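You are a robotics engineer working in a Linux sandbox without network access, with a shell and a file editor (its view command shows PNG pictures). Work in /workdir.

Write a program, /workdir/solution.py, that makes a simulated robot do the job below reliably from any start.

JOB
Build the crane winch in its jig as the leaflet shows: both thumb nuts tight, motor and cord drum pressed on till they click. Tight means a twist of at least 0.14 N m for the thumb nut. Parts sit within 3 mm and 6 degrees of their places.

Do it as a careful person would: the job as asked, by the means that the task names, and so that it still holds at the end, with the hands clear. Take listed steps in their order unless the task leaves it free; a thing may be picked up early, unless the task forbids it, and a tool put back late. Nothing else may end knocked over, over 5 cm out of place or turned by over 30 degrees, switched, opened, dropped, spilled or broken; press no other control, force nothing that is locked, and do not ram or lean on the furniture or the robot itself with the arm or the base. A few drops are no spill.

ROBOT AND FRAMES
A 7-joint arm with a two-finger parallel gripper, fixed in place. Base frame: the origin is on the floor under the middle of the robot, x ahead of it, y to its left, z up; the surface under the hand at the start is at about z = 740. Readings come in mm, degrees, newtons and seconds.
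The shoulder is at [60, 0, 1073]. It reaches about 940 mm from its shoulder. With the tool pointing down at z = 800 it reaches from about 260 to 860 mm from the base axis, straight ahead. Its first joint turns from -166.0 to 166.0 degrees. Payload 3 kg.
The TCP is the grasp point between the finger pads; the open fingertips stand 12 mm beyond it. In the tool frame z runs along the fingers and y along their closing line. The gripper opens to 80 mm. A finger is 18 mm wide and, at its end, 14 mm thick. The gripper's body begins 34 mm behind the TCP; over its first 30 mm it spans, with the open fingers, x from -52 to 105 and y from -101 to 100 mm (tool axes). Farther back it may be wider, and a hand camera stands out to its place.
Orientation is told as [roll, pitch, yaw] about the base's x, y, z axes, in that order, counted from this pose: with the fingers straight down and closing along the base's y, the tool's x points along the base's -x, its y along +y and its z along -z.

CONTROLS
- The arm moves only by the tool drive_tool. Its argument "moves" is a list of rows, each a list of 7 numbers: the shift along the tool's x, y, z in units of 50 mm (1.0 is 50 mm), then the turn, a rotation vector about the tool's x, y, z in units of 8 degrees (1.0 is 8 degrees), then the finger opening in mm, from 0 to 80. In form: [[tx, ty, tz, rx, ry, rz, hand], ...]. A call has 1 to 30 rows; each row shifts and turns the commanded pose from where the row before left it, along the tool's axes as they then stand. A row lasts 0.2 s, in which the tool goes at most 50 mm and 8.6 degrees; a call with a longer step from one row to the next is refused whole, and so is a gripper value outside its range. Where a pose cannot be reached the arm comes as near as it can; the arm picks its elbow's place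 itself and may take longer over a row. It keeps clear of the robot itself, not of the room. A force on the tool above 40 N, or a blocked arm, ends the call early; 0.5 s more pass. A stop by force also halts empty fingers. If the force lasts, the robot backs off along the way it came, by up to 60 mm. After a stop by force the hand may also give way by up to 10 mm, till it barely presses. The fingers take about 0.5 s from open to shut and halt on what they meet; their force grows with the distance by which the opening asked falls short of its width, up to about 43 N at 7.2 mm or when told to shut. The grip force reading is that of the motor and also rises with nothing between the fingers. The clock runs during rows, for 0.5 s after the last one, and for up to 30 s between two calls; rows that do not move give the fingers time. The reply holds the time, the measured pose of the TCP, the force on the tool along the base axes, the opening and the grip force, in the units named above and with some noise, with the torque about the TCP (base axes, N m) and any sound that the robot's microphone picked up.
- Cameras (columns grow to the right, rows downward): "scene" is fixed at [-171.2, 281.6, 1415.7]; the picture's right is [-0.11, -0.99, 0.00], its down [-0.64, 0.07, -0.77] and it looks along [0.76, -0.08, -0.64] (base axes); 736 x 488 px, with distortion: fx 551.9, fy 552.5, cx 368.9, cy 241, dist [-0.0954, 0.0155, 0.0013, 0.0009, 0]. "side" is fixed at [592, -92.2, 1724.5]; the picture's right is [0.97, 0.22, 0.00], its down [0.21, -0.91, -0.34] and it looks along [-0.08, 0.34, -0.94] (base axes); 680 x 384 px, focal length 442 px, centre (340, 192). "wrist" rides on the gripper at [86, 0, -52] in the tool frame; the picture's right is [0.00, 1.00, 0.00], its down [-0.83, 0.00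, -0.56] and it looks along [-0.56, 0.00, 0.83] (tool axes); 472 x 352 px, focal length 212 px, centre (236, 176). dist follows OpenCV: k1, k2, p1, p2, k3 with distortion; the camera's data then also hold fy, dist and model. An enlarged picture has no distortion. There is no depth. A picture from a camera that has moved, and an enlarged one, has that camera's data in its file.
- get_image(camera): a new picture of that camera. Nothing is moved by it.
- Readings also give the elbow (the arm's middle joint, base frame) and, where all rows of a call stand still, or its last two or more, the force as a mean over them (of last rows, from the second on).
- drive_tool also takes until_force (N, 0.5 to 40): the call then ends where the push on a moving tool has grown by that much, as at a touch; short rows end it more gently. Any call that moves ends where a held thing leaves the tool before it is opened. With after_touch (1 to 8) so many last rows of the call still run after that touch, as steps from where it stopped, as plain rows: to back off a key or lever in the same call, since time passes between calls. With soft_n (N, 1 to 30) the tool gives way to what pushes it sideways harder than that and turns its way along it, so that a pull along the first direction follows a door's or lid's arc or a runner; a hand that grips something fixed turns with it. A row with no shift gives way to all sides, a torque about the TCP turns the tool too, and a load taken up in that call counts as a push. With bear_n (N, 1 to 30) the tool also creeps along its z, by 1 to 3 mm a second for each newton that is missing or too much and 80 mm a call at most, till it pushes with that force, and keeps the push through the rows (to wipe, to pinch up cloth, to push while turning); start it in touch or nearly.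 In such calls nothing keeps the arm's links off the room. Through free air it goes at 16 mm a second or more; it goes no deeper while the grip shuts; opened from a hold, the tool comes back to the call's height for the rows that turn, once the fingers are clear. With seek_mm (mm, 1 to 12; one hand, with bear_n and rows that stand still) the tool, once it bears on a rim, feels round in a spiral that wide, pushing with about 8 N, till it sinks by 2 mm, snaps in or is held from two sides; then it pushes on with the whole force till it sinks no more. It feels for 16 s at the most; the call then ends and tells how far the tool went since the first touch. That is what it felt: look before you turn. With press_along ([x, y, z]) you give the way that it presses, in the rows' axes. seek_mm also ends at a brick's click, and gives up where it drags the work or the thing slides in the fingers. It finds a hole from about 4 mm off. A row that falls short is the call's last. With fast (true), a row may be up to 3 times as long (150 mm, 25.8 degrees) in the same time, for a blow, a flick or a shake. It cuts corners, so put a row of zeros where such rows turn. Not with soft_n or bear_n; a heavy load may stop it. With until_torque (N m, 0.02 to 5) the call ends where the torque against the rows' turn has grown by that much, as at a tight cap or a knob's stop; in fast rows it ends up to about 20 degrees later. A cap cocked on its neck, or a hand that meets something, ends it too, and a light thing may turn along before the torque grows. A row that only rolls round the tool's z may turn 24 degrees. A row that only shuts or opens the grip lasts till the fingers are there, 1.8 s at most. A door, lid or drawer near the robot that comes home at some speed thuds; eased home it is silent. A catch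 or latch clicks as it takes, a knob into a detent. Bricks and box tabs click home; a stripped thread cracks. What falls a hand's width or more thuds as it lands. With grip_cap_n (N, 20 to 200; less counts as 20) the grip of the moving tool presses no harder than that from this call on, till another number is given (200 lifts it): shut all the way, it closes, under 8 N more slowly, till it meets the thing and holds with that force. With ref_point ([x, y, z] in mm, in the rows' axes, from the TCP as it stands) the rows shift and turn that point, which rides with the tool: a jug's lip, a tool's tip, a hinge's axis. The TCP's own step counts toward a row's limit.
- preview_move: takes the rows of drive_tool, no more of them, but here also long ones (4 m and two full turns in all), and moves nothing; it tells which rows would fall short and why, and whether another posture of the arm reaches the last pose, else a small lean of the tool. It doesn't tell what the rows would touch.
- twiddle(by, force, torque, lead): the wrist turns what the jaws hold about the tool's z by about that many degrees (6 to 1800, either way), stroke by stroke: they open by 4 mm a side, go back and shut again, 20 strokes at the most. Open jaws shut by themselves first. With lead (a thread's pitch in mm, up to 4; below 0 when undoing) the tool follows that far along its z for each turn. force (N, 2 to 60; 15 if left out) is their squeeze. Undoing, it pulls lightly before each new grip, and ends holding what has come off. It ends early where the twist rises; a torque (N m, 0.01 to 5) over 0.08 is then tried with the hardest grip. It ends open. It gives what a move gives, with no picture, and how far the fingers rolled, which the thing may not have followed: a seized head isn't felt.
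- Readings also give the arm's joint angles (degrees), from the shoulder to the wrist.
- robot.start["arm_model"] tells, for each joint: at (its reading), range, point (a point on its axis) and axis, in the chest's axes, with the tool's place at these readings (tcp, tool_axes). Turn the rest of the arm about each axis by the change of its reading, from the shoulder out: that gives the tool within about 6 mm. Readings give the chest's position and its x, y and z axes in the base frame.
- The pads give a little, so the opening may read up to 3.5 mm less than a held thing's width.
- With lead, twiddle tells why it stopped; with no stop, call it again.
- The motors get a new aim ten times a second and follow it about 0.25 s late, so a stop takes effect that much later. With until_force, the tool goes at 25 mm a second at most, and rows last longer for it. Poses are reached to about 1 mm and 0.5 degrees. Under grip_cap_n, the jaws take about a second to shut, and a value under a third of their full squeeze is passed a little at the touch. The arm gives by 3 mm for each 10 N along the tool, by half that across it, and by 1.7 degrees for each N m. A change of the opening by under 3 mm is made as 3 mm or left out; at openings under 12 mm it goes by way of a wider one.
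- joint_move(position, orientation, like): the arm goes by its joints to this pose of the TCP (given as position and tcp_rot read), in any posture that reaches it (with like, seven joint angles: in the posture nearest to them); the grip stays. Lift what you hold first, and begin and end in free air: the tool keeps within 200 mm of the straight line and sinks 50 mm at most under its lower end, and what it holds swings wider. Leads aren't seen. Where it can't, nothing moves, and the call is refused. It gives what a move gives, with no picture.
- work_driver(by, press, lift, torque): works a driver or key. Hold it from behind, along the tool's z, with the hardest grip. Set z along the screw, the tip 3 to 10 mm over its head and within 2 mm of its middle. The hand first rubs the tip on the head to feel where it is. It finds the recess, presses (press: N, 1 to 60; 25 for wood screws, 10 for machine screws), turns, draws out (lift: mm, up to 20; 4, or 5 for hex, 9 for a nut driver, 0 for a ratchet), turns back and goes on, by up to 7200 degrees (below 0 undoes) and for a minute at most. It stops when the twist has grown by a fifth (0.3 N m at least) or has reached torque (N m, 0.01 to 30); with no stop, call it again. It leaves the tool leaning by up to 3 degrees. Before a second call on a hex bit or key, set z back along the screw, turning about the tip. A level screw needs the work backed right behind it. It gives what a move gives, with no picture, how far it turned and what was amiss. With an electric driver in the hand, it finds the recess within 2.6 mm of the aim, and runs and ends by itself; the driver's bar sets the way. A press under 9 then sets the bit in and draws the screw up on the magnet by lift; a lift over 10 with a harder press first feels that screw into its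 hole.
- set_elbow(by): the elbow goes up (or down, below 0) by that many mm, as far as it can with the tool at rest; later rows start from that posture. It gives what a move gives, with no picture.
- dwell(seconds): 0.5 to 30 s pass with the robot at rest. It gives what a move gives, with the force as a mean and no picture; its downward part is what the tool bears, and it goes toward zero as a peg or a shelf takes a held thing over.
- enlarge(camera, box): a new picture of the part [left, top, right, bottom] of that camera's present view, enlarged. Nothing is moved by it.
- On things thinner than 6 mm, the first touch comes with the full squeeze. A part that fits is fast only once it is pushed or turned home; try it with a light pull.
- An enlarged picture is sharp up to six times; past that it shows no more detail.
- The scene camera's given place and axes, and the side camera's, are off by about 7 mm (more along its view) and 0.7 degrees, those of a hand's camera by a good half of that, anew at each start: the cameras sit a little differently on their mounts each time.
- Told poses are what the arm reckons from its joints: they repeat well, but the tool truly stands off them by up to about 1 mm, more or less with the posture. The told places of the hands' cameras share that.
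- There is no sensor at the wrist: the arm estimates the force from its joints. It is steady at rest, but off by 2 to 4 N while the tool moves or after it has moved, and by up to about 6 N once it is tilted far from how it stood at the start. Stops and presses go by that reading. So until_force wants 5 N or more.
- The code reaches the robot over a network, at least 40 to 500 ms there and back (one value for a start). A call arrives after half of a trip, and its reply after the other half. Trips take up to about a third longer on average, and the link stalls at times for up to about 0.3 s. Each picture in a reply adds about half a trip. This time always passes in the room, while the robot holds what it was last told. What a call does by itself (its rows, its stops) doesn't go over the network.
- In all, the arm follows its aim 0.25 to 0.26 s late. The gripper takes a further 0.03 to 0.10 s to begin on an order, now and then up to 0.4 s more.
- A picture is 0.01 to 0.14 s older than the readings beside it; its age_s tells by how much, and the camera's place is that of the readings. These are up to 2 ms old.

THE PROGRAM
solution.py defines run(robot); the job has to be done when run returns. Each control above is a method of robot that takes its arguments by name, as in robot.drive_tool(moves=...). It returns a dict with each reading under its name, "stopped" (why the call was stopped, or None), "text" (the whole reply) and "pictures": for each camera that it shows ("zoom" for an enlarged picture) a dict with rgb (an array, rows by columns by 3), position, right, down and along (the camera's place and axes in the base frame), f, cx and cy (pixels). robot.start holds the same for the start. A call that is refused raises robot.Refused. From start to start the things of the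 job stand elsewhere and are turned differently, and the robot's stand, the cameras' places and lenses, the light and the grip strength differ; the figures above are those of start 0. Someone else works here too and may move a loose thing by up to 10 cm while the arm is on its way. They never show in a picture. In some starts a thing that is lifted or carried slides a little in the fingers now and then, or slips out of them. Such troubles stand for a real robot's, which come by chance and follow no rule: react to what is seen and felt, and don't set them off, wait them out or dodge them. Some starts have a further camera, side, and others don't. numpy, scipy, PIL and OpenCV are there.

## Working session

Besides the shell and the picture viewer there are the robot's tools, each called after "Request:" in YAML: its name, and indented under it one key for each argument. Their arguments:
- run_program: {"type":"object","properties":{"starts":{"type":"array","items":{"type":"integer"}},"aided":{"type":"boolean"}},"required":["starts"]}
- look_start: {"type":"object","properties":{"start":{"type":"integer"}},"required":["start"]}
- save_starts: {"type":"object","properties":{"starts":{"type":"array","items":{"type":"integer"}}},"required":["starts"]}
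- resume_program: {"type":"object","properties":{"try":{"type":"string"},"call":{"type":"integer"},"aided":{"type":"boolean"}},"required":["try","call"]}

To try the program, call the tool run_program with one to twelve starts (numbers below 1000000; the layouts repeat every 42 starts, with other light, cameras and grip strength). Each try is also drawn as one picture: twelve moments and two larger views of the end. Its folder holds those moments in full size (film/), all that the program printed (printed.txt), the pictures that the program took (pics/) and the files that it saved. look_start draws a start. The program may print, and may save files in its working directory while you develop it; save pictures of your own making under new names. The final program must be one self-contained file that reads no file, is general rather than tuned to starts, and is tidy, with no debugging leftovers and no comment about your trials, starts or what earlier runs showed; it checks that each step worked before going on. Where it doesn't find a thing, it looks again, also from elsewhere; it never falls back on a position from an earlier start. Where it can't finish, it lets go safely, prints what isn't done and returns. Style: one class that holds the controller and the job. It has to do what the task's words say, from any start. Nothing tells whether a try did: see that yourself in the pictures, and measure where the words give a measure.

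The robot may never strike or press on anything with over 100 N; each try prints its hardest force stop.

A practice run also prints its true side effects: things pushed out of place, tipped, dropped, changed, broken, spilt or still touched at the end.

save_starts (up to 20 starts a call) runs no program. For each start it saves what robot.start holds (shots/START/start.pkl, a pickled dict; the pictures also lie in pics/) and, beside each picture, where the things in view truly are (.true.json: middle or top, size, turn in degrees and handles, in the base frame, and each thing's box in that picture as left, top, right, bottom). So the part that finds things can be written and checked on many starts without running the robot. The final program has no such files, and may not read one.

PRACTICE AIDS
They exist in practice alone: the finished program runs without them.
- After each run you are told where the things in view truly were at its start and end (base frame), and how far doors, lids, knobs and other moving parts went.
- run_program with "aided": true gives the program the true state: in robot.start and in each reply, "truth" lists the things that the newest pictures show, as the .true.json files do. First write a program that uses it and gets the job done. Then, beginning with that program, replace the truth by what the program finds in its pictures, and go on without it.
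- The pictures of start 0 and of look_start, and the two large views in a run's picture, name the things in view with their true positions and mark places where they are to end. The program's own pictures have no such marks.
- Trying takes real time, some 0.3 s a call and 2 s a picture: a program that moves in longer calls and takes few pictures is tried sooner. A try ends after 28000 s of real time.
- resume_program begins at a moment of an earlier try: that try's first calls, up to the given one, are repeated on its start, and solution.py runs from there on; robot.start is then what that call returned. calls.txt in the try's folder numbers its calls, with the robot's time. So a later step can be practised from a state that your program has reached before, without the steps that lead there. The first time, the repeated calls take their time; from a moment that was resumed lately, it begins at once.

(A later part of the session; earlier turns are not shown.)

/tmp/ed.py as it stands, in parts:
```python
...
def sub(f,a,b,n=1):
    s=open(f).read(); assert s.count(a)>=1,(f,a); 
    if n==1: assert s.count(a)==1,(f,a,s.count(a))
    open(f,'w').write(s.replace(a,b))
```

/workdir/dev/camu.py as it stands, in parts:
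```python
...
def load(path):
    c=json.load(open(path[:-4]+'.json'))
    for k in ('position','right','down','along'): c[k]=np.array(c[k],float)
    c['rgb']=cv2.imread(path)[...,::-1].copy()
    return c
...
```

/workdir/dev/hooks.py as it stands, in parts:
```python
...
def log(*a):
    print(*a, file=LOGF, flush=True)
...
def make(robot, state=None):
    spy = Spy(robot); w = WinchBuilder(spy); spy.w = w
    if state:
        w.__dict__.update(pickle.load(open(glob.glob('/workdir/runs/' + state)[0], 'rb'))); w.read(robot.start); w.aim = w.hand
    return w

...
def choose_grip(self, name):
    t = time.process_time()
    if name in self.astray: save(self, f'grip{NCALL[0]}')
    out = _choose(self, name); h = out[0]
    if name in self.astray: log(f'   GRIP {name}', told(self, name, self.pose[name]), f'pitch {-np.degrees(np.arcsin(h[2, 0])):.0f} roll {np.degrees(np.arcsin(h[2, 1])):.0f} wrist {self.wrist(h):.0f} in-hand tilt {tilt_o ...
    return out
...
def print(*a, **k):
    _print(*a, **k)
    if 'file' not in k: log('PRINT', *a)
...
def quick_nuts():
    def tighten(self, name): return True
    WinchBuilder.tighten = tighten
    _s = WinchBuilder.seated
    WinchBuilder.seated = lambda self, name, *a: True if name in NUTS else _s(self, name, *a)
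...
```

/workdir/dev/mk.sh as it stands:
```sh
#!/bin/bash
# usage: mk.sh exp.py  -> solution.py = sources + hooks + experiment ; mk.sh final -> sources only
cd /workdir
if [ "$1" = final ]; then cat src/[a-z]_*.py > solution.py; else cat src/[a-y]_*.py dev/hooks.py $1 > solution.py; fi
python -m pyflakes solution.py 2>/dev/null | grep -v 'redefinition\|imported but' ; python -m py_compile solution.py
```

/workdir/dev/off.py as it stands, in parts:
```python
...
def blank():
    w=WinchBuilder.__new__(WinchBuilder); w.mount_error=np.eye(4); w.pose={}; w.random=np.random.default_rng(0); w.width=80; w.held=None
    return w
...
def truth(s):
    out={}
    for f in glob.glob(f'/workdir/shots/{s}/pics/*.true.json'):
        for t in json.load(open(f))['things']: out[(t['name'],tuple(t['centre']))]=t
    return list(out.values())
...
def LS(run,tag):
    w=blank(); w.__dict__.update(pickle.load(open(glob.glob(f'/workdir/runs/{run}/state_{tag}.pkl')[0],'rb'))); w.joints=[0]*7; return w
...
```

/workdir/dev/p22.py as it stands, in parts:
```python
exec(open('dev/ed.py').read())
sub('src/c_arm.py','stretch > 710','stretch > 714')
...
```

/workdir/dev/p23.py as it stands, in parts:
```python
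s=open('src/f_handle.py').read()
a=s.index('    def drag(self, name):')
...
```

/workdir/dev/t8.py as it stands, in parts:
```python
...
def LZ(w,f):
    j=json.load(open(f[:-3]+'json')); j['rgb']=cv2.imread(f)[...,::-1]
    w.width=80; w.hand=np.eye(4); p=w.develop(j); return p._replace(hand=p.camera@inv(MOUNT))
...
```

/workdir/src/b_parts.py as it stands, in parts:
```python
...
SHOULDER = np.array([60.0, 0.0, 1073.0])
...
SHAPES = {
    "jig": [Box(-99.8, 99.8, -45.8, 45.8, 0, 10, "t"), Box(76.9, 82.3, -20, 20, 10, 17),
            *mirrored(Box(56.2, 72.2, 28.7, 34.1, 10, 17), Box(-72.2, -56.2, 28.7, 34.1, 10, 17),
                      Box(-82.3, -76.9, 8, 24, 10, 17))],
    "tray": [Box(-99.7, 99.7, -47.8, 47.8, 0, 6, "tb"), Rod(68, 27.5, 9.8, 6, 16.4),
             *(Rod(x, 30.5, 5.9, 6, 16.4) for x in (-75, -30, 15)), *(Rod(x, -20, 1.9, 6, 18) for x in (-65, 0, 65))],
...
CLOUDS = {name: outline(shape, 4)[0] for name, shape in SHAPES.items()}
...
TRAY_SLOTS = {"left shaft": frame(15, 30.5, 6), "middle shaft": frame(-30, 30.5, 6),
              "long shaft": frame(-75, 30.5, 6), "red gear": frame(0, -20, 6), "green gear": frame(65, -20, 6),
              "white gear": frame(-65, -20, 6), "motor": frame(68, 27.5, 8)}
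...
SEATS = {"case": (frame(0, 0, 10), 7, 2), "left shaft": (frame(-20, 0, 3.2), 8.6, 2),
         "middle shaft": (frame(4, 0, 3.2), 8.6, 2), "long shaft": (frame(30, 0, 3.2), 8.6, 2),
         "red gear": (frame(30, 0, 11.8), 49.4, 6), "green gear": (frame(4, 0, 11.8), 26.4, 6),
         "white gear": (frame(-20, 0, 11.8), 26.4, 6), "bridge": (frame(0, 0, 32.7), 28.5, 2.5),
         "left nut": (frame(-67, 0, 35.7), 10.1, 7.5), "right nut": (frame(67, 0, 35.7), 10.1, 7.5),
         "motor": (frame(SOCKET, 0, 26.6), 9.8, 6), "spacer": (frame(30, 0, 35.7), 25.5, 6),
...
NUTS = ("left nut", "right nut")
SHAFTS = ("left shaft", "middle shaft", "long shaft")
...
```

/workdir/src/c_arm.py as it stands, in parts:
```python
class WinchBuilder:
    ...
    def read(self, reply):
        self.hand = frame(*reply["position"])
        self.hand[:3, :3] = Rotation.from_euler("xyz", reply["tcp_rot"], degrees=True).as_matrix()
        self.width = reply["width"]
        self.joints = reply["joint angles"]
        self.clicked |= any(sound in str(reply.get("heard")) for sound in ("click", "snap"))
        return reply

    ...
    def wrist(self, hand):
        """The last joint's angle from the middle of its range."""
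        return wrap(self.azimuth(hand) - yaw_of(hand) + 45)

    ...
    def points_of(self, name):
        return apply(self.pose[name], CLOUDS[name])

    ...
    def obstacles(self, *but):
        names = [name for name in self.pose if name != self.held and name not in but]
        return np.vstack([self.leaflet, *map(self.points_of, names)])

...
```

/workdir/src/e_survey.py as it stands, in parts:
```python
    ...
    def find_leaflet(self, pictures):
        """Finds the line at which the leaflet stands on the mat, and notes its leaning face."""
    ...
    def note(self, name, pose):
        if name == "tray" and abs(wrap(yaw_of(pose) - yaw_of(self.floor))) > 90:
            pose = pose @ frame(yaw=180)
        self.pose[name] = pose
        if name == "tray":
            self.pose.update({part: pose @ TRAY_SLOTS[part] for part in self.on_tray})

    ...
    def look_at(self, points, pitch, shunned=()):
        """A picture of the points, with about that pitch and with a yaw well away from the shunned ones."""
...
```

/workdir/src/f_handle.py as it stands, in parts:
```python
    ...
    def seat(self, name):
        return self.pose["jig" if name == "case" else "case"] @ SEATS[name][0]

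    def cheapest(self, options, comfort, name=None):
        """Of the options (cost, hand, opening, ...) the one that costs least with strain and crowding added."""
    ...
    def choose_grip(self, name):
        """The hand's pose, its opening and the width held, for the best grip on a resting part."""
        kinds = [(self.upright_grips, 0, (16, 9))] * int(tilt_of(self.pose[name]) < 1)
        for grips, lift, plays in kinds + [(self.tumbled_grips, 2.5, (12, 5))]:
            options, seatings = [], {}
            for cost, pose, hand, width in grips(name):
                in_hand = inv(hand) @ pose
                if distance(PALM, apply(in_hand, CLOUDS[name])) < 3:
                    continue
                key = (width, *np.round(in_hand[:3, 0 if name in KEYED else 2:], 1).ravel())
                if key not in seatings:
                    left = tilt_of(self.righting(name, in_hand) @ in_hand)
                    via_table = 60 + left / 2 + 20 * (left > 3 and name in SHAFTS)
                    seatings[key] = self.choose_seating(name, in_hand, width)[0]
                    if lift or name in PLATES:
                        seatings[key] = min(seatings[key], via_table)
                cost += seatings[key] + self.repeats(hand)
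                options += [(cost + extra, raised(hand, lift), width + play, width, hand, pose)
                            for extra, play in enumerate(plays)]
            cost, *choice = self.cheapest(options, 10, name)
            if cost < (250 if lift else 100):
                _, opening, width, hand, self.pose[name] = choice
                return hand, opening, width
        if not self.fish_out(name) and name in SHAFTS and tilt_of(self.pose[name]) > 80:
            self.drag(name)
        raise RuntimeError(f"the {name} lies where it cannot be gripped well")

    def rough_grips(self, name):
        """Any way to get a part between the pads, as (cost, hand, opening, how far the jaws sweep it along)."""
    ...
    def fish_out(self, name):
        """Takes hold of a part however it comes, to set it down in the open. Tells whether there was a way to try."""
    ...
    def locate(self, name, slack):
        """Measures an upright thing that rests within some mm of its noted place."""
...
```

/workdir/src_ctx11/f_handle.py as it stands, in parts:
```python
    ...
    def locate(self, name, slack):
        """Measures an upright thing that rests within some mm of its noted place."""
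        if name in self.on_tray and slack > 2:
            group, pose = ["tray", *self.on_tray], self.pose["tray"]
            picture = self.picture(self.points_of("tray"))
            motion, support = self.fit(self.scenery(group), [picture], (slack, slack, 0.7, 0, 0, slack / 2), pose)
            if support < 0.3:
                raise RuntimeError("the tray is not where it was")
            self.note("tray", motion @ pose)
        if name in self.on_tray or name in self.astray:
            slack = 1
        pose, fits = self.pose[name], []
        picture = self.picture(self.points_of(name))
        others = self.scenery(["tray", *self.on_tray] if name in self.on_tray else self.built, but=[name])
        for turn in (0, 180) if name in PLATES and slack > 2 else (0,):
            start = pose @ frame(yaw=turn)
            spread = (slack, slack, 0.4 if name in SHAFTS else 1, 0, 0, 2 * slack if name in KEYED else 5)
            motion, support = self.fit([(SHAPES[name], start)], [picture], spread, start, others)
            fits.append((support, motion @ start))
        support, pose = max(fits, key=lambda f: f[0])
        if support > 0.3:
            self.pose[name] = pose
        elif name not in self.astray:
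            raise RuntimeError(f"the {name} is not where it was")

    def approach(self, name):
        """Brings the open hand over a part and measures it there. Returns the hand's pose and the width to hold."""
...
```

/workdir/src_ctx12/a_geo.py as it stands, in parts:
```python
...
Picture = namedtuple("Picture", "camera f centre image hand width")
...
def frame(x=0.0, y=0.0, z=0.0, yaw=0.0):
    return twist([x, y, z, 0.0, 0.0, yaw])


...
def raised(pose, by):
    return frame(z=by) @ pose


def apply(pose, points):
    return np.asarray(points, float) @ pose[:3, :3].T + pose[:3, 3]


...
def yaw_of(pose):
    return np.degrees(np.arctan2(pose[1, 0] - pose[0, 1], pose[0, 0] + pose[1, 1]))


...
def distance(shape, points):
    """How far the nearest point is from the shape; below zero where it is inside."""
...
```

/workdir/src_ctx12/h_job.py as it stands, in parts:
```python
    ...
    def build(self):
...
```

Request:
save_starts:
  starts: [1088,1130,1044,1036,1080,1049,1019]

```text
shots/1088: start.pkl, pics/000_scene.true.json, pics/000_wrist.true.json, pics/000_side.true.json
shots/1130: start.pkl, pics/000_scene.true.json, pics/000_wrist.true.json, pics/000_side.true.json
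shots/1044: start.pkl, pics/000_scene.true.json, pics/000_wrist.true.json, pics/000_side.true.json
shots/1036: start.pkl, pics/000_scene.true.json, pics/000_wrist.true.json, pics/000_side.true.json
shots/1080: start.pkl, pics/000_scene.true.json, pics/000_wrist.true.json, pics/000_side.true.json
shots/1049: start.pkl, pics/000_scene.true.json, pics/000_wrist.true.json, pics/000_side.true.json
shots/1019: start.pkl, pics/000_scene.true.json, pics/000_wrist.true.json, pics/000_side.true.json
```

```bash
cd /workdir; sleep 1; python - <<'E'
import pickle,glob
for s in (1038,1046,1048,1088,1130,1044,1036,1080,1049,1019):
    try: d=pickle.load(open(f'shots/{s}/start.pkl','rb')); print(s,s%42,int(d['pictures']['scene']['rgb'].astype(int).sum()),d['position'])
    except Exception as e: print(s,e)
E
```

```text
1038 30 131137935 [385.8, 405.6, 1029.3]
1046 38 131380670 [-21.6, 469.2, 1043.0]
1048 40 123943576 [119.9, 505.5, 1081.4]
1088 38 124820728 [46.5, 398.0, 1034.9]
1130 38 111982279 [27.3, 450.3, 1026.9]
1044 36 117399576 [437.3, 126.5, 1057.7]
1036 28 121417947 [429.3, -203.0, 1016.8]
1080 30 139632916 [402.3, 271.4, 984.3]
1049 41 123076538 [191.0, 424.8, 1053.8]
1019 11 154113630 [369.8, 139.4, 1080.0]
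```

```bash
cd /workdir; cat > dev/y.py <<'E'
def run(robot):
    quick_nuts()
    x = robot.start['position'][0]
    if min(abs(x - v) for v in (46.5, 369.8, 191.0)) < 0.3:
        log('LAB via table')
        _c, _p, done = WinchBuilder.choose_seating, WinchBuilder.put_down, []
        def choose_seating(self, name, in_hand, width):
            c, pose = _c(self, name, in_hand, width)
            if name == 'bridge' and c < np.inf and (abs(self.wrist(pose @ inv(in_hand))) > 142 if x < 50 else not done): return np.inf, pose
            return c, pose
        def put_down(self):
            if self.held == 'bridge': done.append(1)
            _p(self)
        WinchBuilder.choose_seating, WinchBuilder.put_down = choose_seating, put_down
    make(robot).build()
E
dev/mk.sh dev/y.py
cat > dev/sweep.py <<'E'
exec(open('dev/t8.py').read().split("if __name__")[0])
import collections
def layout(s):
    if s<20:
        d=[d for d in sorted(glob.glob('runs/04[0-4]_start*')+glob.glob('runs/038_start*')) if int(d.split('start')[1])%42==s and os.path.exists(d+'/state_survey.pkl')]
        if not d: return None
        w=LS(d[-1][5:],'survey'); fs=sorted(glob.glob(d[-1]+'/o*.pkl'))[:6]
        P=[pickle.load(open(f,'rb'))[0] for f in fs if int(f[-7:-4])<12][-2:]
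        w.find_leaflet([Picture(*p)._replace(image=cv2.imdecode(p[3],1).astype('f4')) for p in P])
    else:
        d=glob.glob(f'runs/04[56]_start{s}')[0]; w=blank(); fs=sorted(glob.glob(d+'/pics/*_zoom.png')); P=[LZ(w,f) for f in fs[:12]]
        k=[i for i,p in enumerate(P) if p.f>213][0]; h=P[k+2].hand
        w.floor=frame(*h[:2,3],739.5,yaw_of(h)-90)@frame(0,-30); w.pose={'jig':w.floor}; w.find_leaflet(P[k-2:k])
    w.joints=[0]*7; w.tried=[]; w.astray=set(); w.on_tray=list(TRAY_SLOTS); w.opening=80; w.built=[]; w.held=None
    w.pose={'jig':w.floor}; z=w.floor[2,3]; nuts=list(NUTS)
    for t in truth(s):
        c=t['centre']; p=frame(c[0],c[1],z,t['yaw']); n=t['name']
        if n=='winch case': w.pose['case']=p@frame(5)
        if n=='bridge plate': w.pose['bridge']=p
        if n=='cord drum': w.pose['drum']=p
        if n=='spacer': w.pose['spacer']=p
        if n=='thumb nut' and nuts: w.pose[nuts.pop(0)]=p
        if n=='winch motor': w.note('tray',p@frame(-68,-27.5))
    return w
rng=np.random.default_rng(int(sys.argv[1])); tally=collections.Counter()
for s in range(int(sys.argv[1]),42,int(sys.argv[2])):
    w=layout(s)
    if w is None: print(s,'no data'); continue
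    base=dict(w.pose)
    for name in SEATS:
        if name not in base: continue
        thing='tray' if name in TRAY_SLOTS else name
        for k in range(7 if thing!='tray' else 3):
            w.pose=dict(base); w.built=list(takewhile(lambda n:n!=name,SEATS)); w.on_tray=[n for n in TRAY_SLOTS if n not in w.built]
            for n in w.built: w.pose[n]=w.seat(n)
            if k:
                for _ in range(30):
                    a,r=rng.uniform(0,6.283),rng.uniform(40,100); p=frame(r*np.cos(a),r*np.sin(a))@base[thing]@frame(yaw=rng.uniform(-25,25))
                    others=w.obstacles(thing,*(w.on_tray if thing=='tray' else ())); others=others[others[:,2]<800]
                    q=apply(inv(w.floor),p[:3,3]); L=apply(inv(w.floor),w.leaflet); L=L[L[:,2]<1]
                    if KDTree(others[:,:2]).query(apply(p,CLOUDS[thing])[:,:2])[0].min()>20 and distance(SHAPES[thing],apply(inv(p),others))>15 and 280<norm((p[:3,3]-SHOULDER)[:2])<(820 if thing!='tray' else 780) and q[1]<L[np.abs(L[:,0]-q[0]).argmin(),1]: break
                else: continue
                w.note(thing,p)
            w.hand=w.aim=w.floor@frame(0,0,100,90); got=[]
            def fish(n):
                c=w.cheapest(w.rough_grips(n),1.8,n)[0]; got.append('fish' if c<70 else 'NONE'); return True
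            w.fish_out=fish
            try:
                h,o,wd=w.choose_grip(name); c=w.choose_seating(name,raised(inv(h)@w.pose[name],-1.5),wd)[0]; got.append('direct' if c<100 else 'table')
            except RuntimeError: pass
            tally[got[0]]+=1
            if got[0]!='direct':
                q=inv(w.floor)@w.pose[name]; print(s,name,k,got[0],q[:2,3].round(),'yaw %.0f r %.0f'%(yaw_of(q),norm((w.pose[name][:3,3]-SHOULDER)[:2])),flush=True)
print(tally)
E
nproc; for i in 0 1; do OMP_NUM_THREADS=1 nohup nice python dev/sweep.py $i 2 > dev/sweep$i.txt 2>&1 & done; sleep 45; cat dev/sweep?.txt
```

```text
2
```

Request:
run_program:
  starts: [1038,1046,1048,1088,1044,1080,1049,1019]
  aided: true

```text
start 1038: the program ran to its end; ended at 598 s after 342 calls; force stops 0; side effects: none; picture: runs/051_start1038/film.png
truly, at the start (base frame, mm): winch case middle [359.0, 401.0, 763.0], turned -73.0 degrees; long shaft middle [609.0, 143.0, 775.0], turned 131.0 degrees; red gear middle [621.0, 54.0, 756.0], turned 131.0 degrees; green gear middle [664.0, 5.0, 756.0], turned 131.0 degrees; white gear middle [578.0, 103.0, 756.0], turned 131.0 degrees; bridge plate middle [457.0, 189.0, 746.0], turned 119.0 degrees; spacer middle [595.0, 408.0, 744.0], turned -97.0 degrees; thumb nut middle [495.0, 248.0, 747.0], turned 150.0 degrees; thumb nut middle [479.0, 291.0, 747.0], turned 9.0 degrees; winch motor middle [702.0, 34.0, 766.0], turned -49.0 degrees; cord drum middle [916.0, 143.0, 752.0], turned 69.0 degrees; centre column middle [224.0, 648.0, 801.0], turned -45.0 degrees; leaflet middle [790.0, 399.0, 873.0], turned -44.0 degrees
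truly, at the end (base frame, mm): winch case middle [596.0, 277.0, 773.0], turned -45.0 degrees; short shaft middle [603.0, 271.0, 770.0], turned 123.0 degrees; short shaft middle [586.0, 288.0, 770.0], turned 73.0 degrees; red gear middle [621.0, 252.0, 772.0], turned -180.0 degrees; green gear middle [602.0, 271.0, 772.0], turned -180.0 degrees; white gear middle [586.0, 288.0, 772.0], turned 151.0 degrees; bridge plate middle [600.0, 273.0, 789.0], turned -45.0 degrees; spacer middle [621.0, 252.0, 790.0], turned -154.0 degrees; thumb nut middle [552.0, 321.0, 798.0], turned -135.0 degrees; thumb nut middle [647.0, 226.0, 798.0], turned -76.0 degrees; winch motor middle [571.0, 302.0, 796.0], turned -45.0 degrees; cord drum middle [621.0, 252.0, 807.0], turned 133.0 degrees; leaflet middle [790.0, 399.0, 873.0], turned -44.0 degrees; gear stand middle [638.0, 67.0, 749.0], turned -48.0 degrees
Trying again: the right nut slipped out of the fingers.
Trying again: the drum lies where it cannot be gripped well.
Trying again: the drum lies where it cannot be gripped well.
The winch is built.

start 1046: the program ran to its end; ended at 621 s after 296 calls; force stops 0; side effects: none; picture: runs/051_start1046/film.png
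truly, at the start (base frame, mm): winch case middle [285.0, 692.0, 763.0], turned -134.0 degrees; long shaft middle [550.0, 345.0, 775.0], turned 171.0 degrees; short shaft middle [594.0, 338.0, 763.0], turned 171.0 degrees; short shaft middle [639.0, 331.0, 763.0], turned 171.0 degrees; red gear middle [616.0, 284.0, 756.0], turned 171.0 degrees; green gear middle [681.0, 274.0, 756.0], turned 171.0 degrees; white gear middle [552.0, 294.0, 756.0], turned 171.0 degrees; bridge plate middle [182.0, 486.0, 746.0], turned 131.0 degrees; spacer middle [336.0, 295.0, 744.0], turned 32.0 degrees; thumb nut middle [165.0, 666.0, 747.0], turned 142.0 degrees; thumb nut middle [388.0, 323.0, 747.0], turned -174.0 degrees; winch motor middle [691.0, 320.0, 766.0], turned -9.0 degrees; cord drum middle [334.0, 427.0, 752.0], turned 170.0 degrees; top knob middle [-73.0, 797.0, 755.0], turned -45.0 degrees
truly, at the end (base frame, mm): winch case middle [419.0, 525.0, 773.0], turned -45.0 degrees; short shaft middle [408.0, 536.0, 770.0], turned -99.0 degrees; red gear middle [443.0, 501.0, 772.0], turned -180.0 degrees; green gear middle [425.0, 519.0, 772.0], turned 180.0 degrees; white gear middle [408.0, 536.0, 772.0], turned -180.0 degrees; bridge plate middle [423.0, 522.0, 789.0], turned -45.0 degrees; thumb nut middle [375.0, 569.0, 798.0], turned -121.0 degrees; thumb nut middle [470.0, 474.0, 798.0], turned 151.0 degrees; winch motor middle [394.0, 551.0, 796.0], turned -46.0 degrees; cord drum middle [444.0, 501.0, 807.0], turned 155.0 degrees; leaflet middle [683.0, 616.0, 873.0], turned -48.0 degrees; gear stand middle [619.0, 303.0, 749.0], turned -9.0 degrees
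The winch is built.

start 1048: the program ran to its end; ended at 666 s after 339 calls; force stops 0; side effects: none; picture: runs/051_start1048/film.png
truly, at the start (base frame, mm): winch case middle [318.0, 663.0, 763.0], turned 156.0 degrees; long shaft middle [614.0, 318.0, 775.0], turned 146.0 degrees; red gear middle [647.0, 235.0, 756.0], turned 146.0 degrees; green gear middle [701.0, 198.0, 756.0], turned 146.0 degrees; white gear middle [594.0, 271.0, 756.0], turned 146.0 degrees; bridge plate middle [370.0, 380.0, 746.0], turned 144.0 degrees; spacer middle [191.0, 428.0, 744.0], turned -173.0 degrees; thumb nut middle [306.0, 511.0, 747.0], turned -24.0 degrees; thumb nut middle [589.0, 473.0, 747.0], turned 96.0 degrees; winch motor middle [730.0, 235.0, 766.0], turned -34.0 degrees; cord drum middle [807.0, 130.0, 752.0], turned -149.0 degrees; top knob middle [-2.0, 726.0, 755.0], turned -45.0 degrees; collar middle [54.0, 769.0, 744.0], turned 135.0 degrees; centre column middle [118.0, 825.0, 801.0], turned -45.0 degrees
truly, at the end (base frame, mm): winch case middle [489.0, 455.0, 773.0], turned -45.0 degrees; short shaft middle [496.0, 448.0, 770.0], turned -166.0 degrees; red gear middle [514.0, 430.0, 772.0], turned -149.0 degrees; green gear middle [496.0, 449.0, 772.0], turned 180.0 degrees; white gear middle [479.0, 465.0, 772.0], turned 150.0 degrees; bridge plate middle [493.0, 452.0, 789.0], turned -45.0 degrees; spacer middle [514.0, 430.0, 790.0], turned 144.0 degrees; thumb nut middle [445.0, 499.0, 798.0], turned -44.0 degrees; thumb nut middle [540.0, 404.0, 798.0], turned 106.0 degrees; winch motor middle [464.0, 480.0, 796.0], turned -46.0 degrees; cord drum middle [514.0, 431.0, 807.0], turned -148.0 degrees;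 leaflet middle [631.0, 653.0, 873.0], turned -41.0 degrees; gear stand middle [658.0, 254.0, 749.0], turned -35.0 degrees
Trying again: the spacer slipped out of the fingers.
The winch is built.

start 1088: the program ran to its end; ended at 537 s after 328 calls; force stops 0; side effects: none; picture: runs/051_start1088/film.png
truly, at the start (base frame, mm): winch case middle [285.0, 692.0, 763.0], turned -134.0 degrees; long shaft middle [550.0, 344.0, 775.0], turned 171.0 degrees; red gear middle [616.0, 284.0, 756.0], turned 171.0 degrees; green gear middle [681.0, 274.0, 756.0], turned 171.0 degrees; white gear middle [552.0, 294.0, 756.0], turned 171.0 degrees; bridge plate middle [182.0, 486.0, 746.0], turned 131.0 degrees; spacer middle [336.0, 295.0, 744.0], turned 32.0 degrees; thumb nut middle [165.0, 666.0, 747.0], turned 142.0 degrees; thumb nut middle [388.0, 323.0, 747.0], turned -174.0 degrees; winch motor middle [691.0, 320.0, 766.0], turned -9.0 degrees; cord drum middle [334.0, 427.0, 752.0], turned 170.0 degrees
truly, at the end (base frame, mm): winch case middle [419.0, 525.0, 773.0], turned -45.0 degrees; short shaft middle [425.0, 519.0, 770.0], turned 166.0 degrees; short shaft middle [408.0, 536.0, 770.0], turned -95.0 degrees; red gear middle [443.0, 501.0, 772.0], turned -180.0 degrees; green gear middle [425.0, 519.0, 772.0], turned -180.0 degrees; white gear middle [408.0, 536.0, 772.0], turned 180.0 degrees; bridge plate middle [422.0, 522.0, 789.0], turned -45.0 degrees; spacer middle [443.0, 501.0, 790.0], turned 32.0 degrees; thumb nut middle [375.0, 569.0, 798.0], turned 120.0 degrees; thumb nut middle [470.0, 474.0, 798.0], turned -119.0 degrees; winch motor middle [393.0, 551.0, 796.0], turned -45.0 degrees; cord drum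 middle [443.0, 501.0, 807.0], turned 125.0 degrees; leaflet middle [683.0, 616.0, 873.0], turned -48.0 degrees; gear stand middle [619.0, 303.0, 749.0], turned -9.0 degrees
Trying again: the bridge has to be gripped anew.
The winch is built.

start 1044: the program ran to its end; ended at 750 s after 347 calls; force stops 0; side effects: none; picture: runs/051_start1044/film.png
truly, at the start (base frame, mm): winch case middle [514.0, 406.0, 763.0], turned 103.0 degrees; long shaft middle [819.0, 8.0, 775.0], turned 147.0 degrees; red gear middle [854.0, -75.0, 756.0], turned 147.0 degrees; green gear middle [909.0, -110.0, 756.0], turned 147.0 degrees; white gear middle [800.0, -39.0, 756.0], turned 147.0 degrees; bridge plate middle [749.0, 314.0, 746.0], turned -42.0 degrees; spacer middle [596.0, 234.0, 744.0], turned -16.0 degrees; thumb nut middle [576.0, 173.0, 747.0], turned -124.0 degrees; thumb nut middle [485.0, 141.0, 747.0], turned -116.0 degrees; winch motor middle [937.0, -72.0, 766.0], turned -33.0 degrees; cord drum middle [631.0, 167.0, 752.0], turned -43.0 degrees
truly, at the end (base frame, mm): winch case middle [737.0, 207.0, 773.0], turned -45.0 degrees; short shaft middle [743.0, 201.0, 770.0], turned 163.0 degrees; short shaft middle [726.0, 218.0, 770.0], turned 148.0 degrees; red gear middle [762.0, 183.0, 772.0], turned 151.0 degrees; green gear middle [744.0, 201.0, 772.0], turned 151.0 degrees; white gear middle [727.0, 218.0, 772.0], turned 150.0 degrees; bridge plate middle [741.0, 204.0, 789.0], turned -45.0 degrees; thumb nut middle [693.0, 251.0, 798.0], turned -121.0 degrees; thumb nut middle [788.0, 156.0, 798.0], turned 179.0 degrees; winch motor middle [712.0, 233.0, 796.0], turned -44.0 degrees; cord drum middle [762.0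, 183.0, 807.0], turned -88.0 degrees; leaflet middle [922.0, 395.0, 873.0], turned -37.0 degrees; gear stand middle [864.0, -60.0, 749.0], turned -33.0 degrees
Trying again: the left shaft is not seen in its place.
Trying again: the bridge has to be gripped anew.
Trying again: the spacer slipped out of the fingers.
The winch is built.

start 1080: the program ran to its end; ended at 604 s after 320 calls; force stops 0; side effects: none; picture: runs/051_start1080/film.png
truly, at the start (base frame, mm): winch case middle [359.0, 401.0, 763.0], turned -73.0 degrees; long shaft middle [609.0, 143.0, 775.0], turned 131.0 degrees; short shaft middle [639.0, 109.0, 763.0], turned 131.0 degrees; short shaft middle [669.0, 76.0, 763.0], turned 131.0 degrees; red gear middle [621.0, 54.0, 756.0], turned 131.0 degrees; green gear middle [664.0, 5.0, 756.0], turned 131.0 degrees; white gear middle [578.0, 103.0, 756.0], turned 131.0 degrees; bridge plate middle [457.0, 189.0, 746.0], turned 119.0 degrees; spacer middle [595.0, 408.0, 744.0], turned -97.0 degrees; thumb nut middle [495.0, 248.0, 747.0], turned 150.0 degrees; thumb nut middle [479.0, 291.0, 747.0], turned 9.0 degrees; winch motor middle [702.0, 34.0, 766.0], turned -49.0 degrees; cord drum middle [916.0, 143.0, 752.0], turned 69.0 degrees; gear stand middle [636.0, 67.0, 749.0], turned -49.0 degrees; leaflet middle [790.0, 399.0, 873.0], turned -44.0 degrees
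truly, at the end (base frame, mm): winch case middle [596.0, 278.0, 773.0], turned -45.0 degrees; long shaft middle [620.0, 253.0, 782.0], turned 120.0 degrees; short shaft middle [602.0, 271.0, 770.0], turned 124.0 degrees; red gear middle [620.0, 253.0, 772.0], turned -180.0 degrees; green gear middle [602.0, 271.0, 772.0], turned 180.0 degrees; white gear middle [585.0, 288.0, 772.0], turned 150.0 degrees; bridge plate middle [600.0, 274.0, 789.0], turned -45.0 degrees; spacer middle [621.0, 253.0, 790.0], turned -82.0 degrees; thumb nut middle [552.0, 322.0, 798.0], turned -135.0 degrees; thumb nut middle [646.0, 227.0, 798.0], turned -15.0 degrees; winch motor middle [571.0, 303.0, 796.0], turned -45.0 degrees; cord drum middle [621.0, 253.0, 807.0], turned 134.0 degrees; leaflet middle [790.0, 399.0, 873.0], turned -44.0 degrees; gear stand middle [636.0, 67.0, 749.0], turned -49.0 degrees
Trying again: the drum lies where it cannot be gripped well.
Trying again: the drum lies where it cannot be gripped well.
The winch is built.

start 1049: the program ran to its end; ended at 596 s after 329 calls; force stops 0; side effects: none; picture: runs/051_start1049/film.png
truly, at the start (base frame, mm): winch case middle [371.0, 539.0, 763.0], turned -27.0 degrees; long shaft middle [763.0, 189.0, 775.0], turned 126.0 degrees; red gear middle [766.0, 99.0, 756.0], turned 126.0 degrees; green gear middle [804.0, 46.0, 756.0], turned 126.0 degrees; white gear middle [728.0, 152.0, 756.0], turned 126.0 degrees; bridge plate middle [530.0, 48.0, 746.0], turned 143.0 degrees; spacer middle [580.0, 112.0, 744.0], turned -90.0 degrees; thumb nut middle [625.0, 342.0, 747.0], turned -130.0 degrees; thumb nut middle [438.0, 398.0, 747.0], turned -5.0 degrees; winch motor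 middle [844.0, 71.0, 766.0], turned -54.0 degrees; cord drum middle [440.0, 235.0, 752.0], turned 32.0 degrees; top knob middle [104.0, 549.0, 755.0], turned -45.0 degrees; centre column middle [224.0, 648.0, 801.0], turned -45.0 degrees; collar middle [161.0, 592.0, 744.0], turned 135.0 degrees; crown gear middle [40.0, 613.0, 748.0], turned -45.0 degrees
truly, at the end (base frame, mm): winch case middle [596.0, 278.0, 773.0], turned -45.0 degrees; short shaft middle [585.0, 288.0, 770.0], turned 75.0 degrees; red gear middle [620.0, 253.0, 772.0], turned 180.0 degrees; green gear middle [602.0, 272.0, 772.0], turned -180.0 degrees; white gear middle [585.0, 288.0, 772.0], turned 150.0 degrees; bridge plate middle [600.0, 274.0, 789.0], turned -45.0 degrees; spacer middle [621.0, 253.0, 790.0], turned -90.0 degrees; thumb nut middle [552.0, 322.0, 798.0], turned -45.0 degrees; thumb nut middle [646.0, 227.0, 798.0], turned -75.0 degrees; winch motor middle [571.0, 303.0, 796.0], turned -45.0 degrees; cord drum middle [621.0, 253.0, 807.0], turned 17.0 degrees; gear stand middle [782.0, 111.0, 749.0], turned -54.0 degrees; leaflet middle [704.0, 498.0, 873.0], turned -44.0 degrees
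Trying again: the bridge has to be gripped anew.
The winch is built.

start 1019: the program ran to its end; ended at 616 s after 350 calls; force stops 0; side effects: none; picture: runs/051_start1019/film.png
truly, at the start (base frame, mm): winch case middle [538.0, 358.0, 763.0], turned -25.0 degrees; long shaft middle [796.0, 19.0, 775.0], turned 130.0 degrees; red gear middle [807.0, -70.0, 756.0], turned 130.0 degrees; green gear middle [849.0, -120.0, 756.0], turned 130.0 degrees; white gear middle [765.0, -21.0, 756.0], turned 130.0 degrees; bridge plate middle [505.0, 131.0, 746.0], turned -42.0 degrees; spacer middle [856.0, 61.0, 744.0], turned 109.0 degrees; thumb nut middle [458.0, 243.0, 747.0], turned 57.0 degrees; thumb nut middle [699.0, -96.0, 747.0], turned 61.0 degrees; winch motor middle [887.0, -92.0, 766.0], turned -50.0 degrees; cord drum middle [817.0, 165.0, 752.0], turned -120.0 degrees
truly, at the end (base frame, mm): winch case middle [702.0, 172.0, 773.0], turned -45.0 degrees; short shaft middle [708.0, 165.0, 770.0], turned 147.0 degrees; short shaft middle [691.0, 182.0, 770.0], turned 167.0 degrees; red gear middle [726.0, 147.0, 772.0], turned 120.0 degrees; green gear middle [708.0, 165.0, 772.0], turned 105.0 degrees; white gear middle [691.0, 182.0, 772.0], turned 150.0 degrees; bridge plate middle [706.0, 168.0, 789.0], turned -45.0 degrees; thumb nut middle [658.0, 215.0, 798.0], turned 60.0 degrees; thumb nut middle [753.0, 121.0, 798.0], turned 150.0 degrees; winch motor middle [677.0, 196.0, 796.0], turned -45.0 degrees; cord drum middle [727.0, 147.0, 807.0], turned -89.0 degrees; gear stand middle [822.0, -60.0, 749.0], turned -50.0 degrees; leaflet middle [930.0, 279.0, 873.0], turned -39.0 degrees
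Trying again: the bridge has to be gripped anew.
Trying again: the left nut slipped out of the fingers.
Trying again: the left nut has to be gripped anew.
The winch is built.
```

```bash
cd /workdir; cat dev/sweep?.txt; echo; sed -n '/>> mount drum/,/<< fish_out drum/p' runs/051_start1038/log.txt | cut -c1-215 | head -50
```

```text
>> mount drum
>> pick drum
>> fish_out drum at [322.0, 136.0, 12.0] tilt 0.0 yaw 0
#293 t495 drive n15  p [320.23, 130.57, 68.4] [-0.1, -31.3, 75.0] F [1.5, -0.8, 0.6] T 0.07 w 34.9 g 0.1 j3/7 -12.6 -44.1  
#294 t496 drive n6  p [320.23, 130.85, 43.3] [-0.1, -31.3, 75.0] F [3.0, -1.3, 1.0] T 0.14 w 34.9 g 0.1 j3/7 -12.1 -43.5  
#295 t498 drive n7  p [320.23, 130.85, 43.7] [-0.1, -31.3, 75.0] F [1.5, -2.3, 0.6] T 0.1 w 34.9 g 0.1 j3/7 -12.1 -43.5  
#296 t500 drive n7  p [320.72, 129.93, 43.4] [-0.1, -31.3, 75.0] F [2.1, -1.1, 1.6] T 0.24 w 34.9 g 0.0 j3/7 -12.0 -43.6  
#297 t502 drive n6 {'until_force': 10} p [321.85, 131.2, 35.4] [0.1, -31.6, 74.9] F [-0.2, -0.3, 3.6] T 0.15 w 34.9 g 0.2 j3/7 -11.5 -43.2 stopped in row 6: the force on the tool changed by as much as was aske 
<< fish_out None True
PRINT Trying again: the drum lies where it cannot be gripped well.
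#298 t504 drive n5  p [321.64, 130.99, 80.3] [0.0, -31.6, 75.0] F [1.9, -1.2, -1.2] T 0.01 w 34.9 g 0.1 j3/7 -11.7 -43.9  
>> search drum
#299 t507 drive n14  p [322.0, -99.38, 270.4] [-0.2, 8.0, 90.0] F [1.0, -2.1, 0.7] T -0.07 w 79.9 g 0.1 j3/7 -27.1 -51.9  
>> take_stock
<< take_stock ['tray', 'drum'] 
<< search drum True 
>> pick drum
>> fish_out drum at [318.0, 138.0, 12.0] tilt 0.0 yaw 0
#301 t523 drive n15  p [316.26, 132.54, 67.6] [-0.1, -30.8, 75.1] F [2.5, -2.3, 0.2] T 0.2 w 34.4 g 0.2 j3/7 -10.0 -42.3  
#302 t525 drive n6  p [316.48, 132.61, 41.9] [-0.1, -30.8, 75.2] F [1.8, -0.6, 0.4] T 0.11 w 34.4 g 0.1 j3/7 -9.4 -41.9  
#303 t527 drive n6 {'until_force': 10} p [316.83, 132.82, 25.1] [-0.1, -30.8, 75.2] F [1.3, -2.0, 1.4] T 0.14 w 34.4 g 0.1 j3/7 -9.4 -40.9  
#304 t528 drive n3  p [316.83, 132.82, 24.9] [-0.1, -30.8, 75.1] F [1.3, -2.0, 1.2] T 0.13 w 28.7 g 25.1 j3/7 -9.3 -40.9  
#305 t530 drive n5  p [317.04, 132.61, 36.3] [-0.1, -30.8, 75.2] F [2.1, -1.2, 0.5] T -0.02 w 28.7 g 25.6 j3/7 -9.2 -41.5  
<< fish_out drum True
```

```bash
cd /workdir; sed -n '/>> mount left shaft/,/STATE left shaft/p' runs/051_start1044/log.txt | cut -c1-200 | head -70
```

```text
>> mount left shaft
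>> pick left shaft
#41 t118 drive n30  p [277.28, -64.5, 90.2] [0.0, 20.0, 207.0] F [-1.8, 0.0, 2.1] T -0.06 w 19.7 g 0.1 j3/7 8.6 -153.1  
#42 t120 drive n3  p [277.49, -64.99, 80.5] [-0.1, 20.0, 206.9] F [-3.1, 1.4, 2.9] T 0.09 w 19.7 g 0.2 j3/7 8.4 -152.8  
   fit15 tray+left shaft+middle shaft+long shaft+ q=0.76 d [0.15, -1.11, 0.48, 0.0, 0.0, 0.04] at [272.38, -97.05, 0.48] 12.0 tilt 0.0
   fit16 left shaft q=0.73 d [0.23, -0.54, -0.01, 0.0, 0.0, 0.0] at [281.02, -64.58, 6.47] 12.0 tilt 0.0
#45 t124 drive n2  p [277.13, -66.33, 59.7] [-0.1, 20.0, 206.9] F [-2.8, -0.4, 2.4] T 0.07 w 19.7 g 0.0 j3/7 8.1 -152.5  
#46 t126 drive n6 {'until_force': 10} p [276.92, -66.55, 39.5] [-0.1, 20.0, 206.9] F [-0.2, -2.0, 0.4] T 0.08 w 19.7 g 0.1 j3/7 7.9 -152.4  
   fit17 left shaft q=0.70 d [-0.02, 0.11, 0.01, -0.0, -0.0, -0.0] at [280.98, -64.47, 6.48] 12.0 tilt 0.0
#48 t128 drive n3  p [277.06, -66.55, 39.3] [-0.1, 20.0, 206.9] F [-0.4, -1.8, 1.0] T 0.07 w 3.0 g 38.2 j3/7 8.0 -152.5  
<< pick left shaft  
>> insert left shaft
#49 t131 drive n7  p [277.27, -66.19, 74.5] [-0.1, 20.0, 206.9] F [-0.5, -1.1, 1.0] T -0.02 w 3.0 g 39.0 j3/7 8.6 -152.6  
#50 t135 drive n17  p [-24.63, -1.9, 66.2] [0.0, 19.9, 210.1] F [-2.6, -0.8, 2.3] T 0.15 w 3.0 g 39.3 j3/7 0.0 -119.6  
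    TRUE in hand [0.4, 0.6, -17.6] tilt 0 mine [1.1, 0.0, -15.9] tilt 0.1
    TRUE in hand [0.4, 0.6, -17.6] tilt 0 mine [1.1, 0.0, -15.9] tilt 0.1
   fit18 left shaft q=0.60 d [-0.06, 0.06, -0.36, -0.17, -0.14, -0.02] at [-20.86, 0.28, 33.0] 15.2 tilt 0.2
   fit19 left shaft q=0.59 d [0.0, 0.04, -0.46, -0.14, -0.1, -0.02] at [-20.89, 0.26, 32.9] 15.2 tilt 0.2
   fit20 left shaft q=0.60 d [-0.32, 0.06, -0.01, -0.16, -0.38, -0.04] at [-20.75, 0.33, 33.33] 15.2 tilt 0.5
   fit21 case q=0.78 d [0.5, 0.0, 0.47, 0.02, 0.04, 0.02] at [0.16, 0.42, 10.13] 0.0 tilt 0.1
#53 t139 drive n4  p [-23.92, -1.19, 56.8] [0.1, 19.9, 210.1] F [-2.7, -1.8, 1.8] T 0.15 w 3.0 g 38.7 j3/7 -0.3 -119.2  
    TRUE in hand [0.3, 0.6, -17.2] tilt 0 mine [1.2, 0.0, -16.3] tilt 0.2
    TRUE in hand [0.3, 0.6, -17.2] tilt 0 mine [1.2, 0.0, -16.3] tilt 0.2
   fit22 left shaft q=0.76 d [0.06, -0.04, 0.16, -0.1, -0.1, 0.01] at [-20.23, 0.94, 24.12] 15.2 tilt 0.2
   fit23 left shaft q=0.75 d [0.0, -0.04, 0.26, -0.09, -0.1, 0.03] at [-20.18, 0.96, 24.22] 15.2 tilt 0.2
   fit24 left shaft q=0.74 d [0.16, -0.04, 0.02, -0.09, -0.06, 0.03] at [-20.3, 0.9, 23.98] 15.2 tilt 0.2
   fit25 case q=0.77 d [-0.04, 0.13, 0.09, 0.01, 0.02, -0.02] at [0.11, 0.56, 10.22] 0.0 tilt 0.0
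#56 t144 drive n7  p [-23.57, -1.55, 57.4] [0.1, 19.9, 210.1] F [-2.1, -2.0, 2.6] T 0.18 w 3.0 g 38.7 j3/7 -0.3 -119.2  
#57 t146 drive n8 {'until_force': 6.0} p [-23.35, -1.2, 49.9] [0.0, 19.9, 210.1] F [-1.0, -1.1, 2.4] T 0.13 w 3.0 g 38.8 j3/7 -0.5 -118.9  
#58 t148 drive n5 {'until_force': 6} p [-23.57, -1.13, 46.4] [0.0, 19.9, 210.1] F [-2.3, -1.2, 3.8] T 0.07 w 3.0 g 39.1 j3/7 -0.6 -118.6 stopped in row 5: the force on the tool changed by as much as w
<< insert left shaft  gap 0.3
#59 t150 drive n3  p [-23.57, -1.13, 46.4] [0.0, 19.9, 210.1] F [-2.1, -1.3, 3.0] T 0.08 w 11.9 g 0.0 j3/7 -0.6 -118.6  
#60 t152 drive n5  p [-23.57, -1.41, 90.9] [0.0, 19.9, 210.1] F [-3.1, 0.4, 1.8] T 0.02 w 11.9 g 0.1 j3/7 1.6 -120.7  
>> seated left shaft
    TRUE moved short shaft [-18.0, 0.4, 29.5] yaw -165.2 tilt 0
   fit26 left shaft q=0.53 d [0.16, -0.56, -0.06, 0.06, 0.02, -0.0] at [-19.6, 0.55, 13.36] 15.2 tilt 0.2
#62 t158 drive n21  p [-6.01, -51.19, 186.4] [0.0, 0.2, 104.6] F [-3.4, -1.4, 1.0] T 0.01 w 79.9 g 0.0 j3/7 -5.2 -46.5  
   fit27 left shaft q=0.35 d [0.32, -0.14, -0.58, 0.39, -0.13, 0.0] at [-19.56, 1.0, 12.84] 15.2 tilt 0.3
#64 t163 drive n15  p [-73.92, -3.06, 186.5] [0.1, 0.1, 4.7] F [-2.2, -0.6, 1.1] T 0.02 w 79.9 g 0.1 j3/7 -20.5 54.0  
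   fit28 left shaft q=0.39 d [-0.9, -0.06, 0.19, 0.11, 0.4, 0.0] at [-20.76, 0.76, 13.62] 15.2 tilt 0.6
<< seated left shaft False 
PRINT Trying again: the left shaft is not seen in its place.
#66 t166 drive n5  p [-73.85, -3.55, 231.9] [0.1, 0.1, 4.7] F [-1.1, -0.1, 2.2] T -0.13 w 79.9 g 0.1 j3/7 -21.1 55.0  
>> comb left shaft
#67 t168 drive n4  p [-73.85, -3.83, 184.1] [0.1, 0.1, 4.7] F [-1.3, -1.9, 0.5] T 0.08 w 79.9 g 0.1 j3/7 -19.9 54.1  
#69 t173 drive n15  p [-6.36, -51.4, 184.0] [0.0, 0.1, 104.8] F [-1.0, 0.3, 2.3] T 0.0 w 79.9 g 0.0 j3/7 -5.3 -47.0  
#71 t177 drive n15  p [30.06, 24.06, 184.6] [0.1, 0.1, 204.5] F [-1.0, 0.6, 0.0] T 0.14 w 79.9 g 0.1 j3/7 12.7 -139.1  
   REC r72 left shaft 3d [-20.0, 1.0, 29.0] score 0.37 at [-19.4, 1.6, 47.1] tilt 31.1 yaw 15 5.8s
   fit29 left shaft q=0.73 d [0.49, 0.26, -0.56, 0.23, -0.36, 0.0] at [-19.4, 0.82, 12.86] 0.0 tilt 0.4
   fit30 left shaft q=0.42 d [3.7, 1.75, -0.14, -1.68, 4.33, 0.0] at [-16.18, 2.31, 21.88] 0.0 tilt 4.7
<< comb left shaft  
   FOUND left shaft at [-19.9, 0.6, 30.4] tilt 0.0 yaw 0
<< mount left shaft  
=== STATE left shaft after call 72
```

```bash
cd /workdir; ps aux | grep sweep | head; ls -la dev/sweep*; uptime; cat > dev/p24.py <<'E'
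exec(open('dev/ed.py').read())
sub('src/f_handle.py','''        if not self.fish_out(name) and name in SHAFTS''','''        if name not in self.astray:
            self.look_at(self.points_of(name), 15)
            self.locate(name, 5)
        if not self.fish_out(name) and name in SHAFTS''')
E
python dev/p24.py
```

```text
agent    17448  0.0  0.0   4320  2628 ?        S    16:51   0:00 grep sweep
-rw-r--r-- 1 agent agent 3430 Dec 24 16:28 dev/sweep.py
-rw-r--r-- 1 agent agent   41 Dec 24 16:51 dev/sweep0.txt
-rw-r--r-- 1 agent agent    0 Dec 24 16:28 dev/sweep1.txt
 16:51:17 up 20:08,  0 users,  load average: 2.32, 3.10, 3.00
```

```bash
cd /workdir; cat dev/sweep?.txt; which py-spy; cat dev/sum.sh; dev/sum.sh 051 300 | head -40
```

```text
30 drum 0 fish [319. 134.] yaw 114 r 868
#!/bin/bash
# one-paragraph summary per run folder
for d in /workdir/runs/$1*/; do echo "== $(basename $d): $(tail -1 $d/calls.txt | cut -c1-14) | $(cat $d/printed.txt | cut -c1-150 | tail -1)"
python - $d <<'PY'
import sys,re
out=[];pecks=0;cur='';last=''
for l in open(sys.argv[1]+'log.txt'):
    l=l.strip()
    if l.startswith('#'):
        last=l.split()[0]
        if "'until_force': 6.0" in l and 'n' in l: pecks+=1
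        if 'seek_mm' in l: out.append(f'seek({cur}){last}')
        if 'stopped' in l and 'as much as was asked' not in l and 'until_force' not in l and 'until_torque' not in l: out.append(f'STOP{last}:'+l[l.index('stopped'):][:70])
        if 'out of reach' in l: out.append(f'reach{last}')
        m=re.search(r' g ([\d.]+)',l)
        if cur=='case' and m and float(m[1])>10 and not any(o.startswith('grip') for o in out): out.append('grip'+m[1])
    if l.startswith('>> mount'): cur=l[9:]
    if l.startswith('>> insert'): pecks=0
    if l.startswith('<< insert') and pecks>2: out.append(f'{l[3:]} x{pecks}')
    if l.startswith(('>> search','>> put_down','>> comb')): out.append(l[3:]+last)
    if l.startswith(('NIP','FOUND')): out.append(l)
    if l.startswith('PRINT Try'): out.append(l[20:]+last)
    if l.startswith('HEARD') and not(cur in('motor','drum') and 'snap' in l): out.append(l+last)
print("   ","; ".join(out).replace("stopped in row","row").replace("the held thing left the tool; the commanded pose is","LEFT")[:int(sys.argv[2]) if len(sys.argv)>2 else 900])
PY
done
== 051_start1019: 350 616.0 s en | The winch is built.
    grip29.2; the bridge has to be gripped anew.#176; put_down#176; comb bridge#181; FOUND bridge at [-231.9, 34.6, 6.2] tilt 0.0 yaw 15; STOP#213:row 7: LEFT; the left nut slipped out of the fingers.#213; comb left nut#215; FOUND left nut at [-231.1, -105.4, 9.5] tilt 90.0 yaw 102; the left nut has to be gripped anew.#232; put_down#232; comb left nut#237; FOUND left nut at [-241.8, -62.2, 6.5] tilt 0.0 yaw -170
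== 051_start1038: 342 597.7 s en | The winch is built.
    grip24.9; STOP#221:row 6: LEFT; the right nut slipped out of the fingers.#221; comb right nut#223; FOUND right nut at [-87.9, -73.4, 8.5] tilt 49.5 yaw -11; the drum lies where it cannot be gripped well.#297; search drum#298; the drum lies where it cannot be gripped well.#305; put_down#305; comb drum#310; FOUND drum at [3.7, -122.6, 11.5] tilt 0.0 yaw 101
== 051_start1044: 347 749.8 s en | The winch is built.
    grip39.1; the left shaft is not seen in its place.#64; comb left shaft#66; FOUND left shaft at [-19.9, 0.6, 30.4] tilt 0.0 yaw 0; the bridge has to be gripped anew.#186; put_down#186; comb bridge#191; FOUND bridge at [-267.7, -88.8, 6.8] tilt 0.0 yaw -0; STOP#287:row 3: LEFT; the spacer slipped out of the fingers.#287; comb spacer#289; FOUND spacer at [-109.4, -71.4, 3.6] tilt 0.0 yaw -132
== 051_start1046: 296 620.3 s en | The winch is built.
    grip23.3
== 051_start1048: 339 666.1 s en | The winch is built.
    grip44.1; STOP#264:row 6: LEFT; the spacer slipped out of the fingers.#264; comb spacer#266; FOUND spacer at [-132.6, -164.9, 3.7] tilt 0.0 yaw -102; search drum#299
== 051_start1049: 329 596.2 s en | The winch is built.
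    search case#19; grip21.4; the bridge has to be gripped anew.#185; put_down#185; comb bridge#192; FOUND bridge at [258.7, -150.0, 6.9] tilt 0.0 yaw -0
== 051_start1080: 320 604.1 s en | The winch is built.
    grip31.7; the drum lies where it cannot be gripped well.#271; search drum#272; the drum lies where it cannot be gripped well.#280; put_down#280; comb drum#287; FOUND drum at [1.5, -122.1, 11.8] tilt 0.0 yaw -22
== 051_start1088: 328 536.9 s en | The winch is built.
    grip29.3; the bridge has to be gripped anew.#177; put_down#177; comb bridge#182; FOUND bridge at [-165.4, -139.1, 6.8] tilt 5.4 yaw 45; insert motor  gap 1.1 x3which: no py-spy in (/usr/local/sbin:/usr/local/bin:/usr/sbin:/usr/bin:/sbin:/bin)
```

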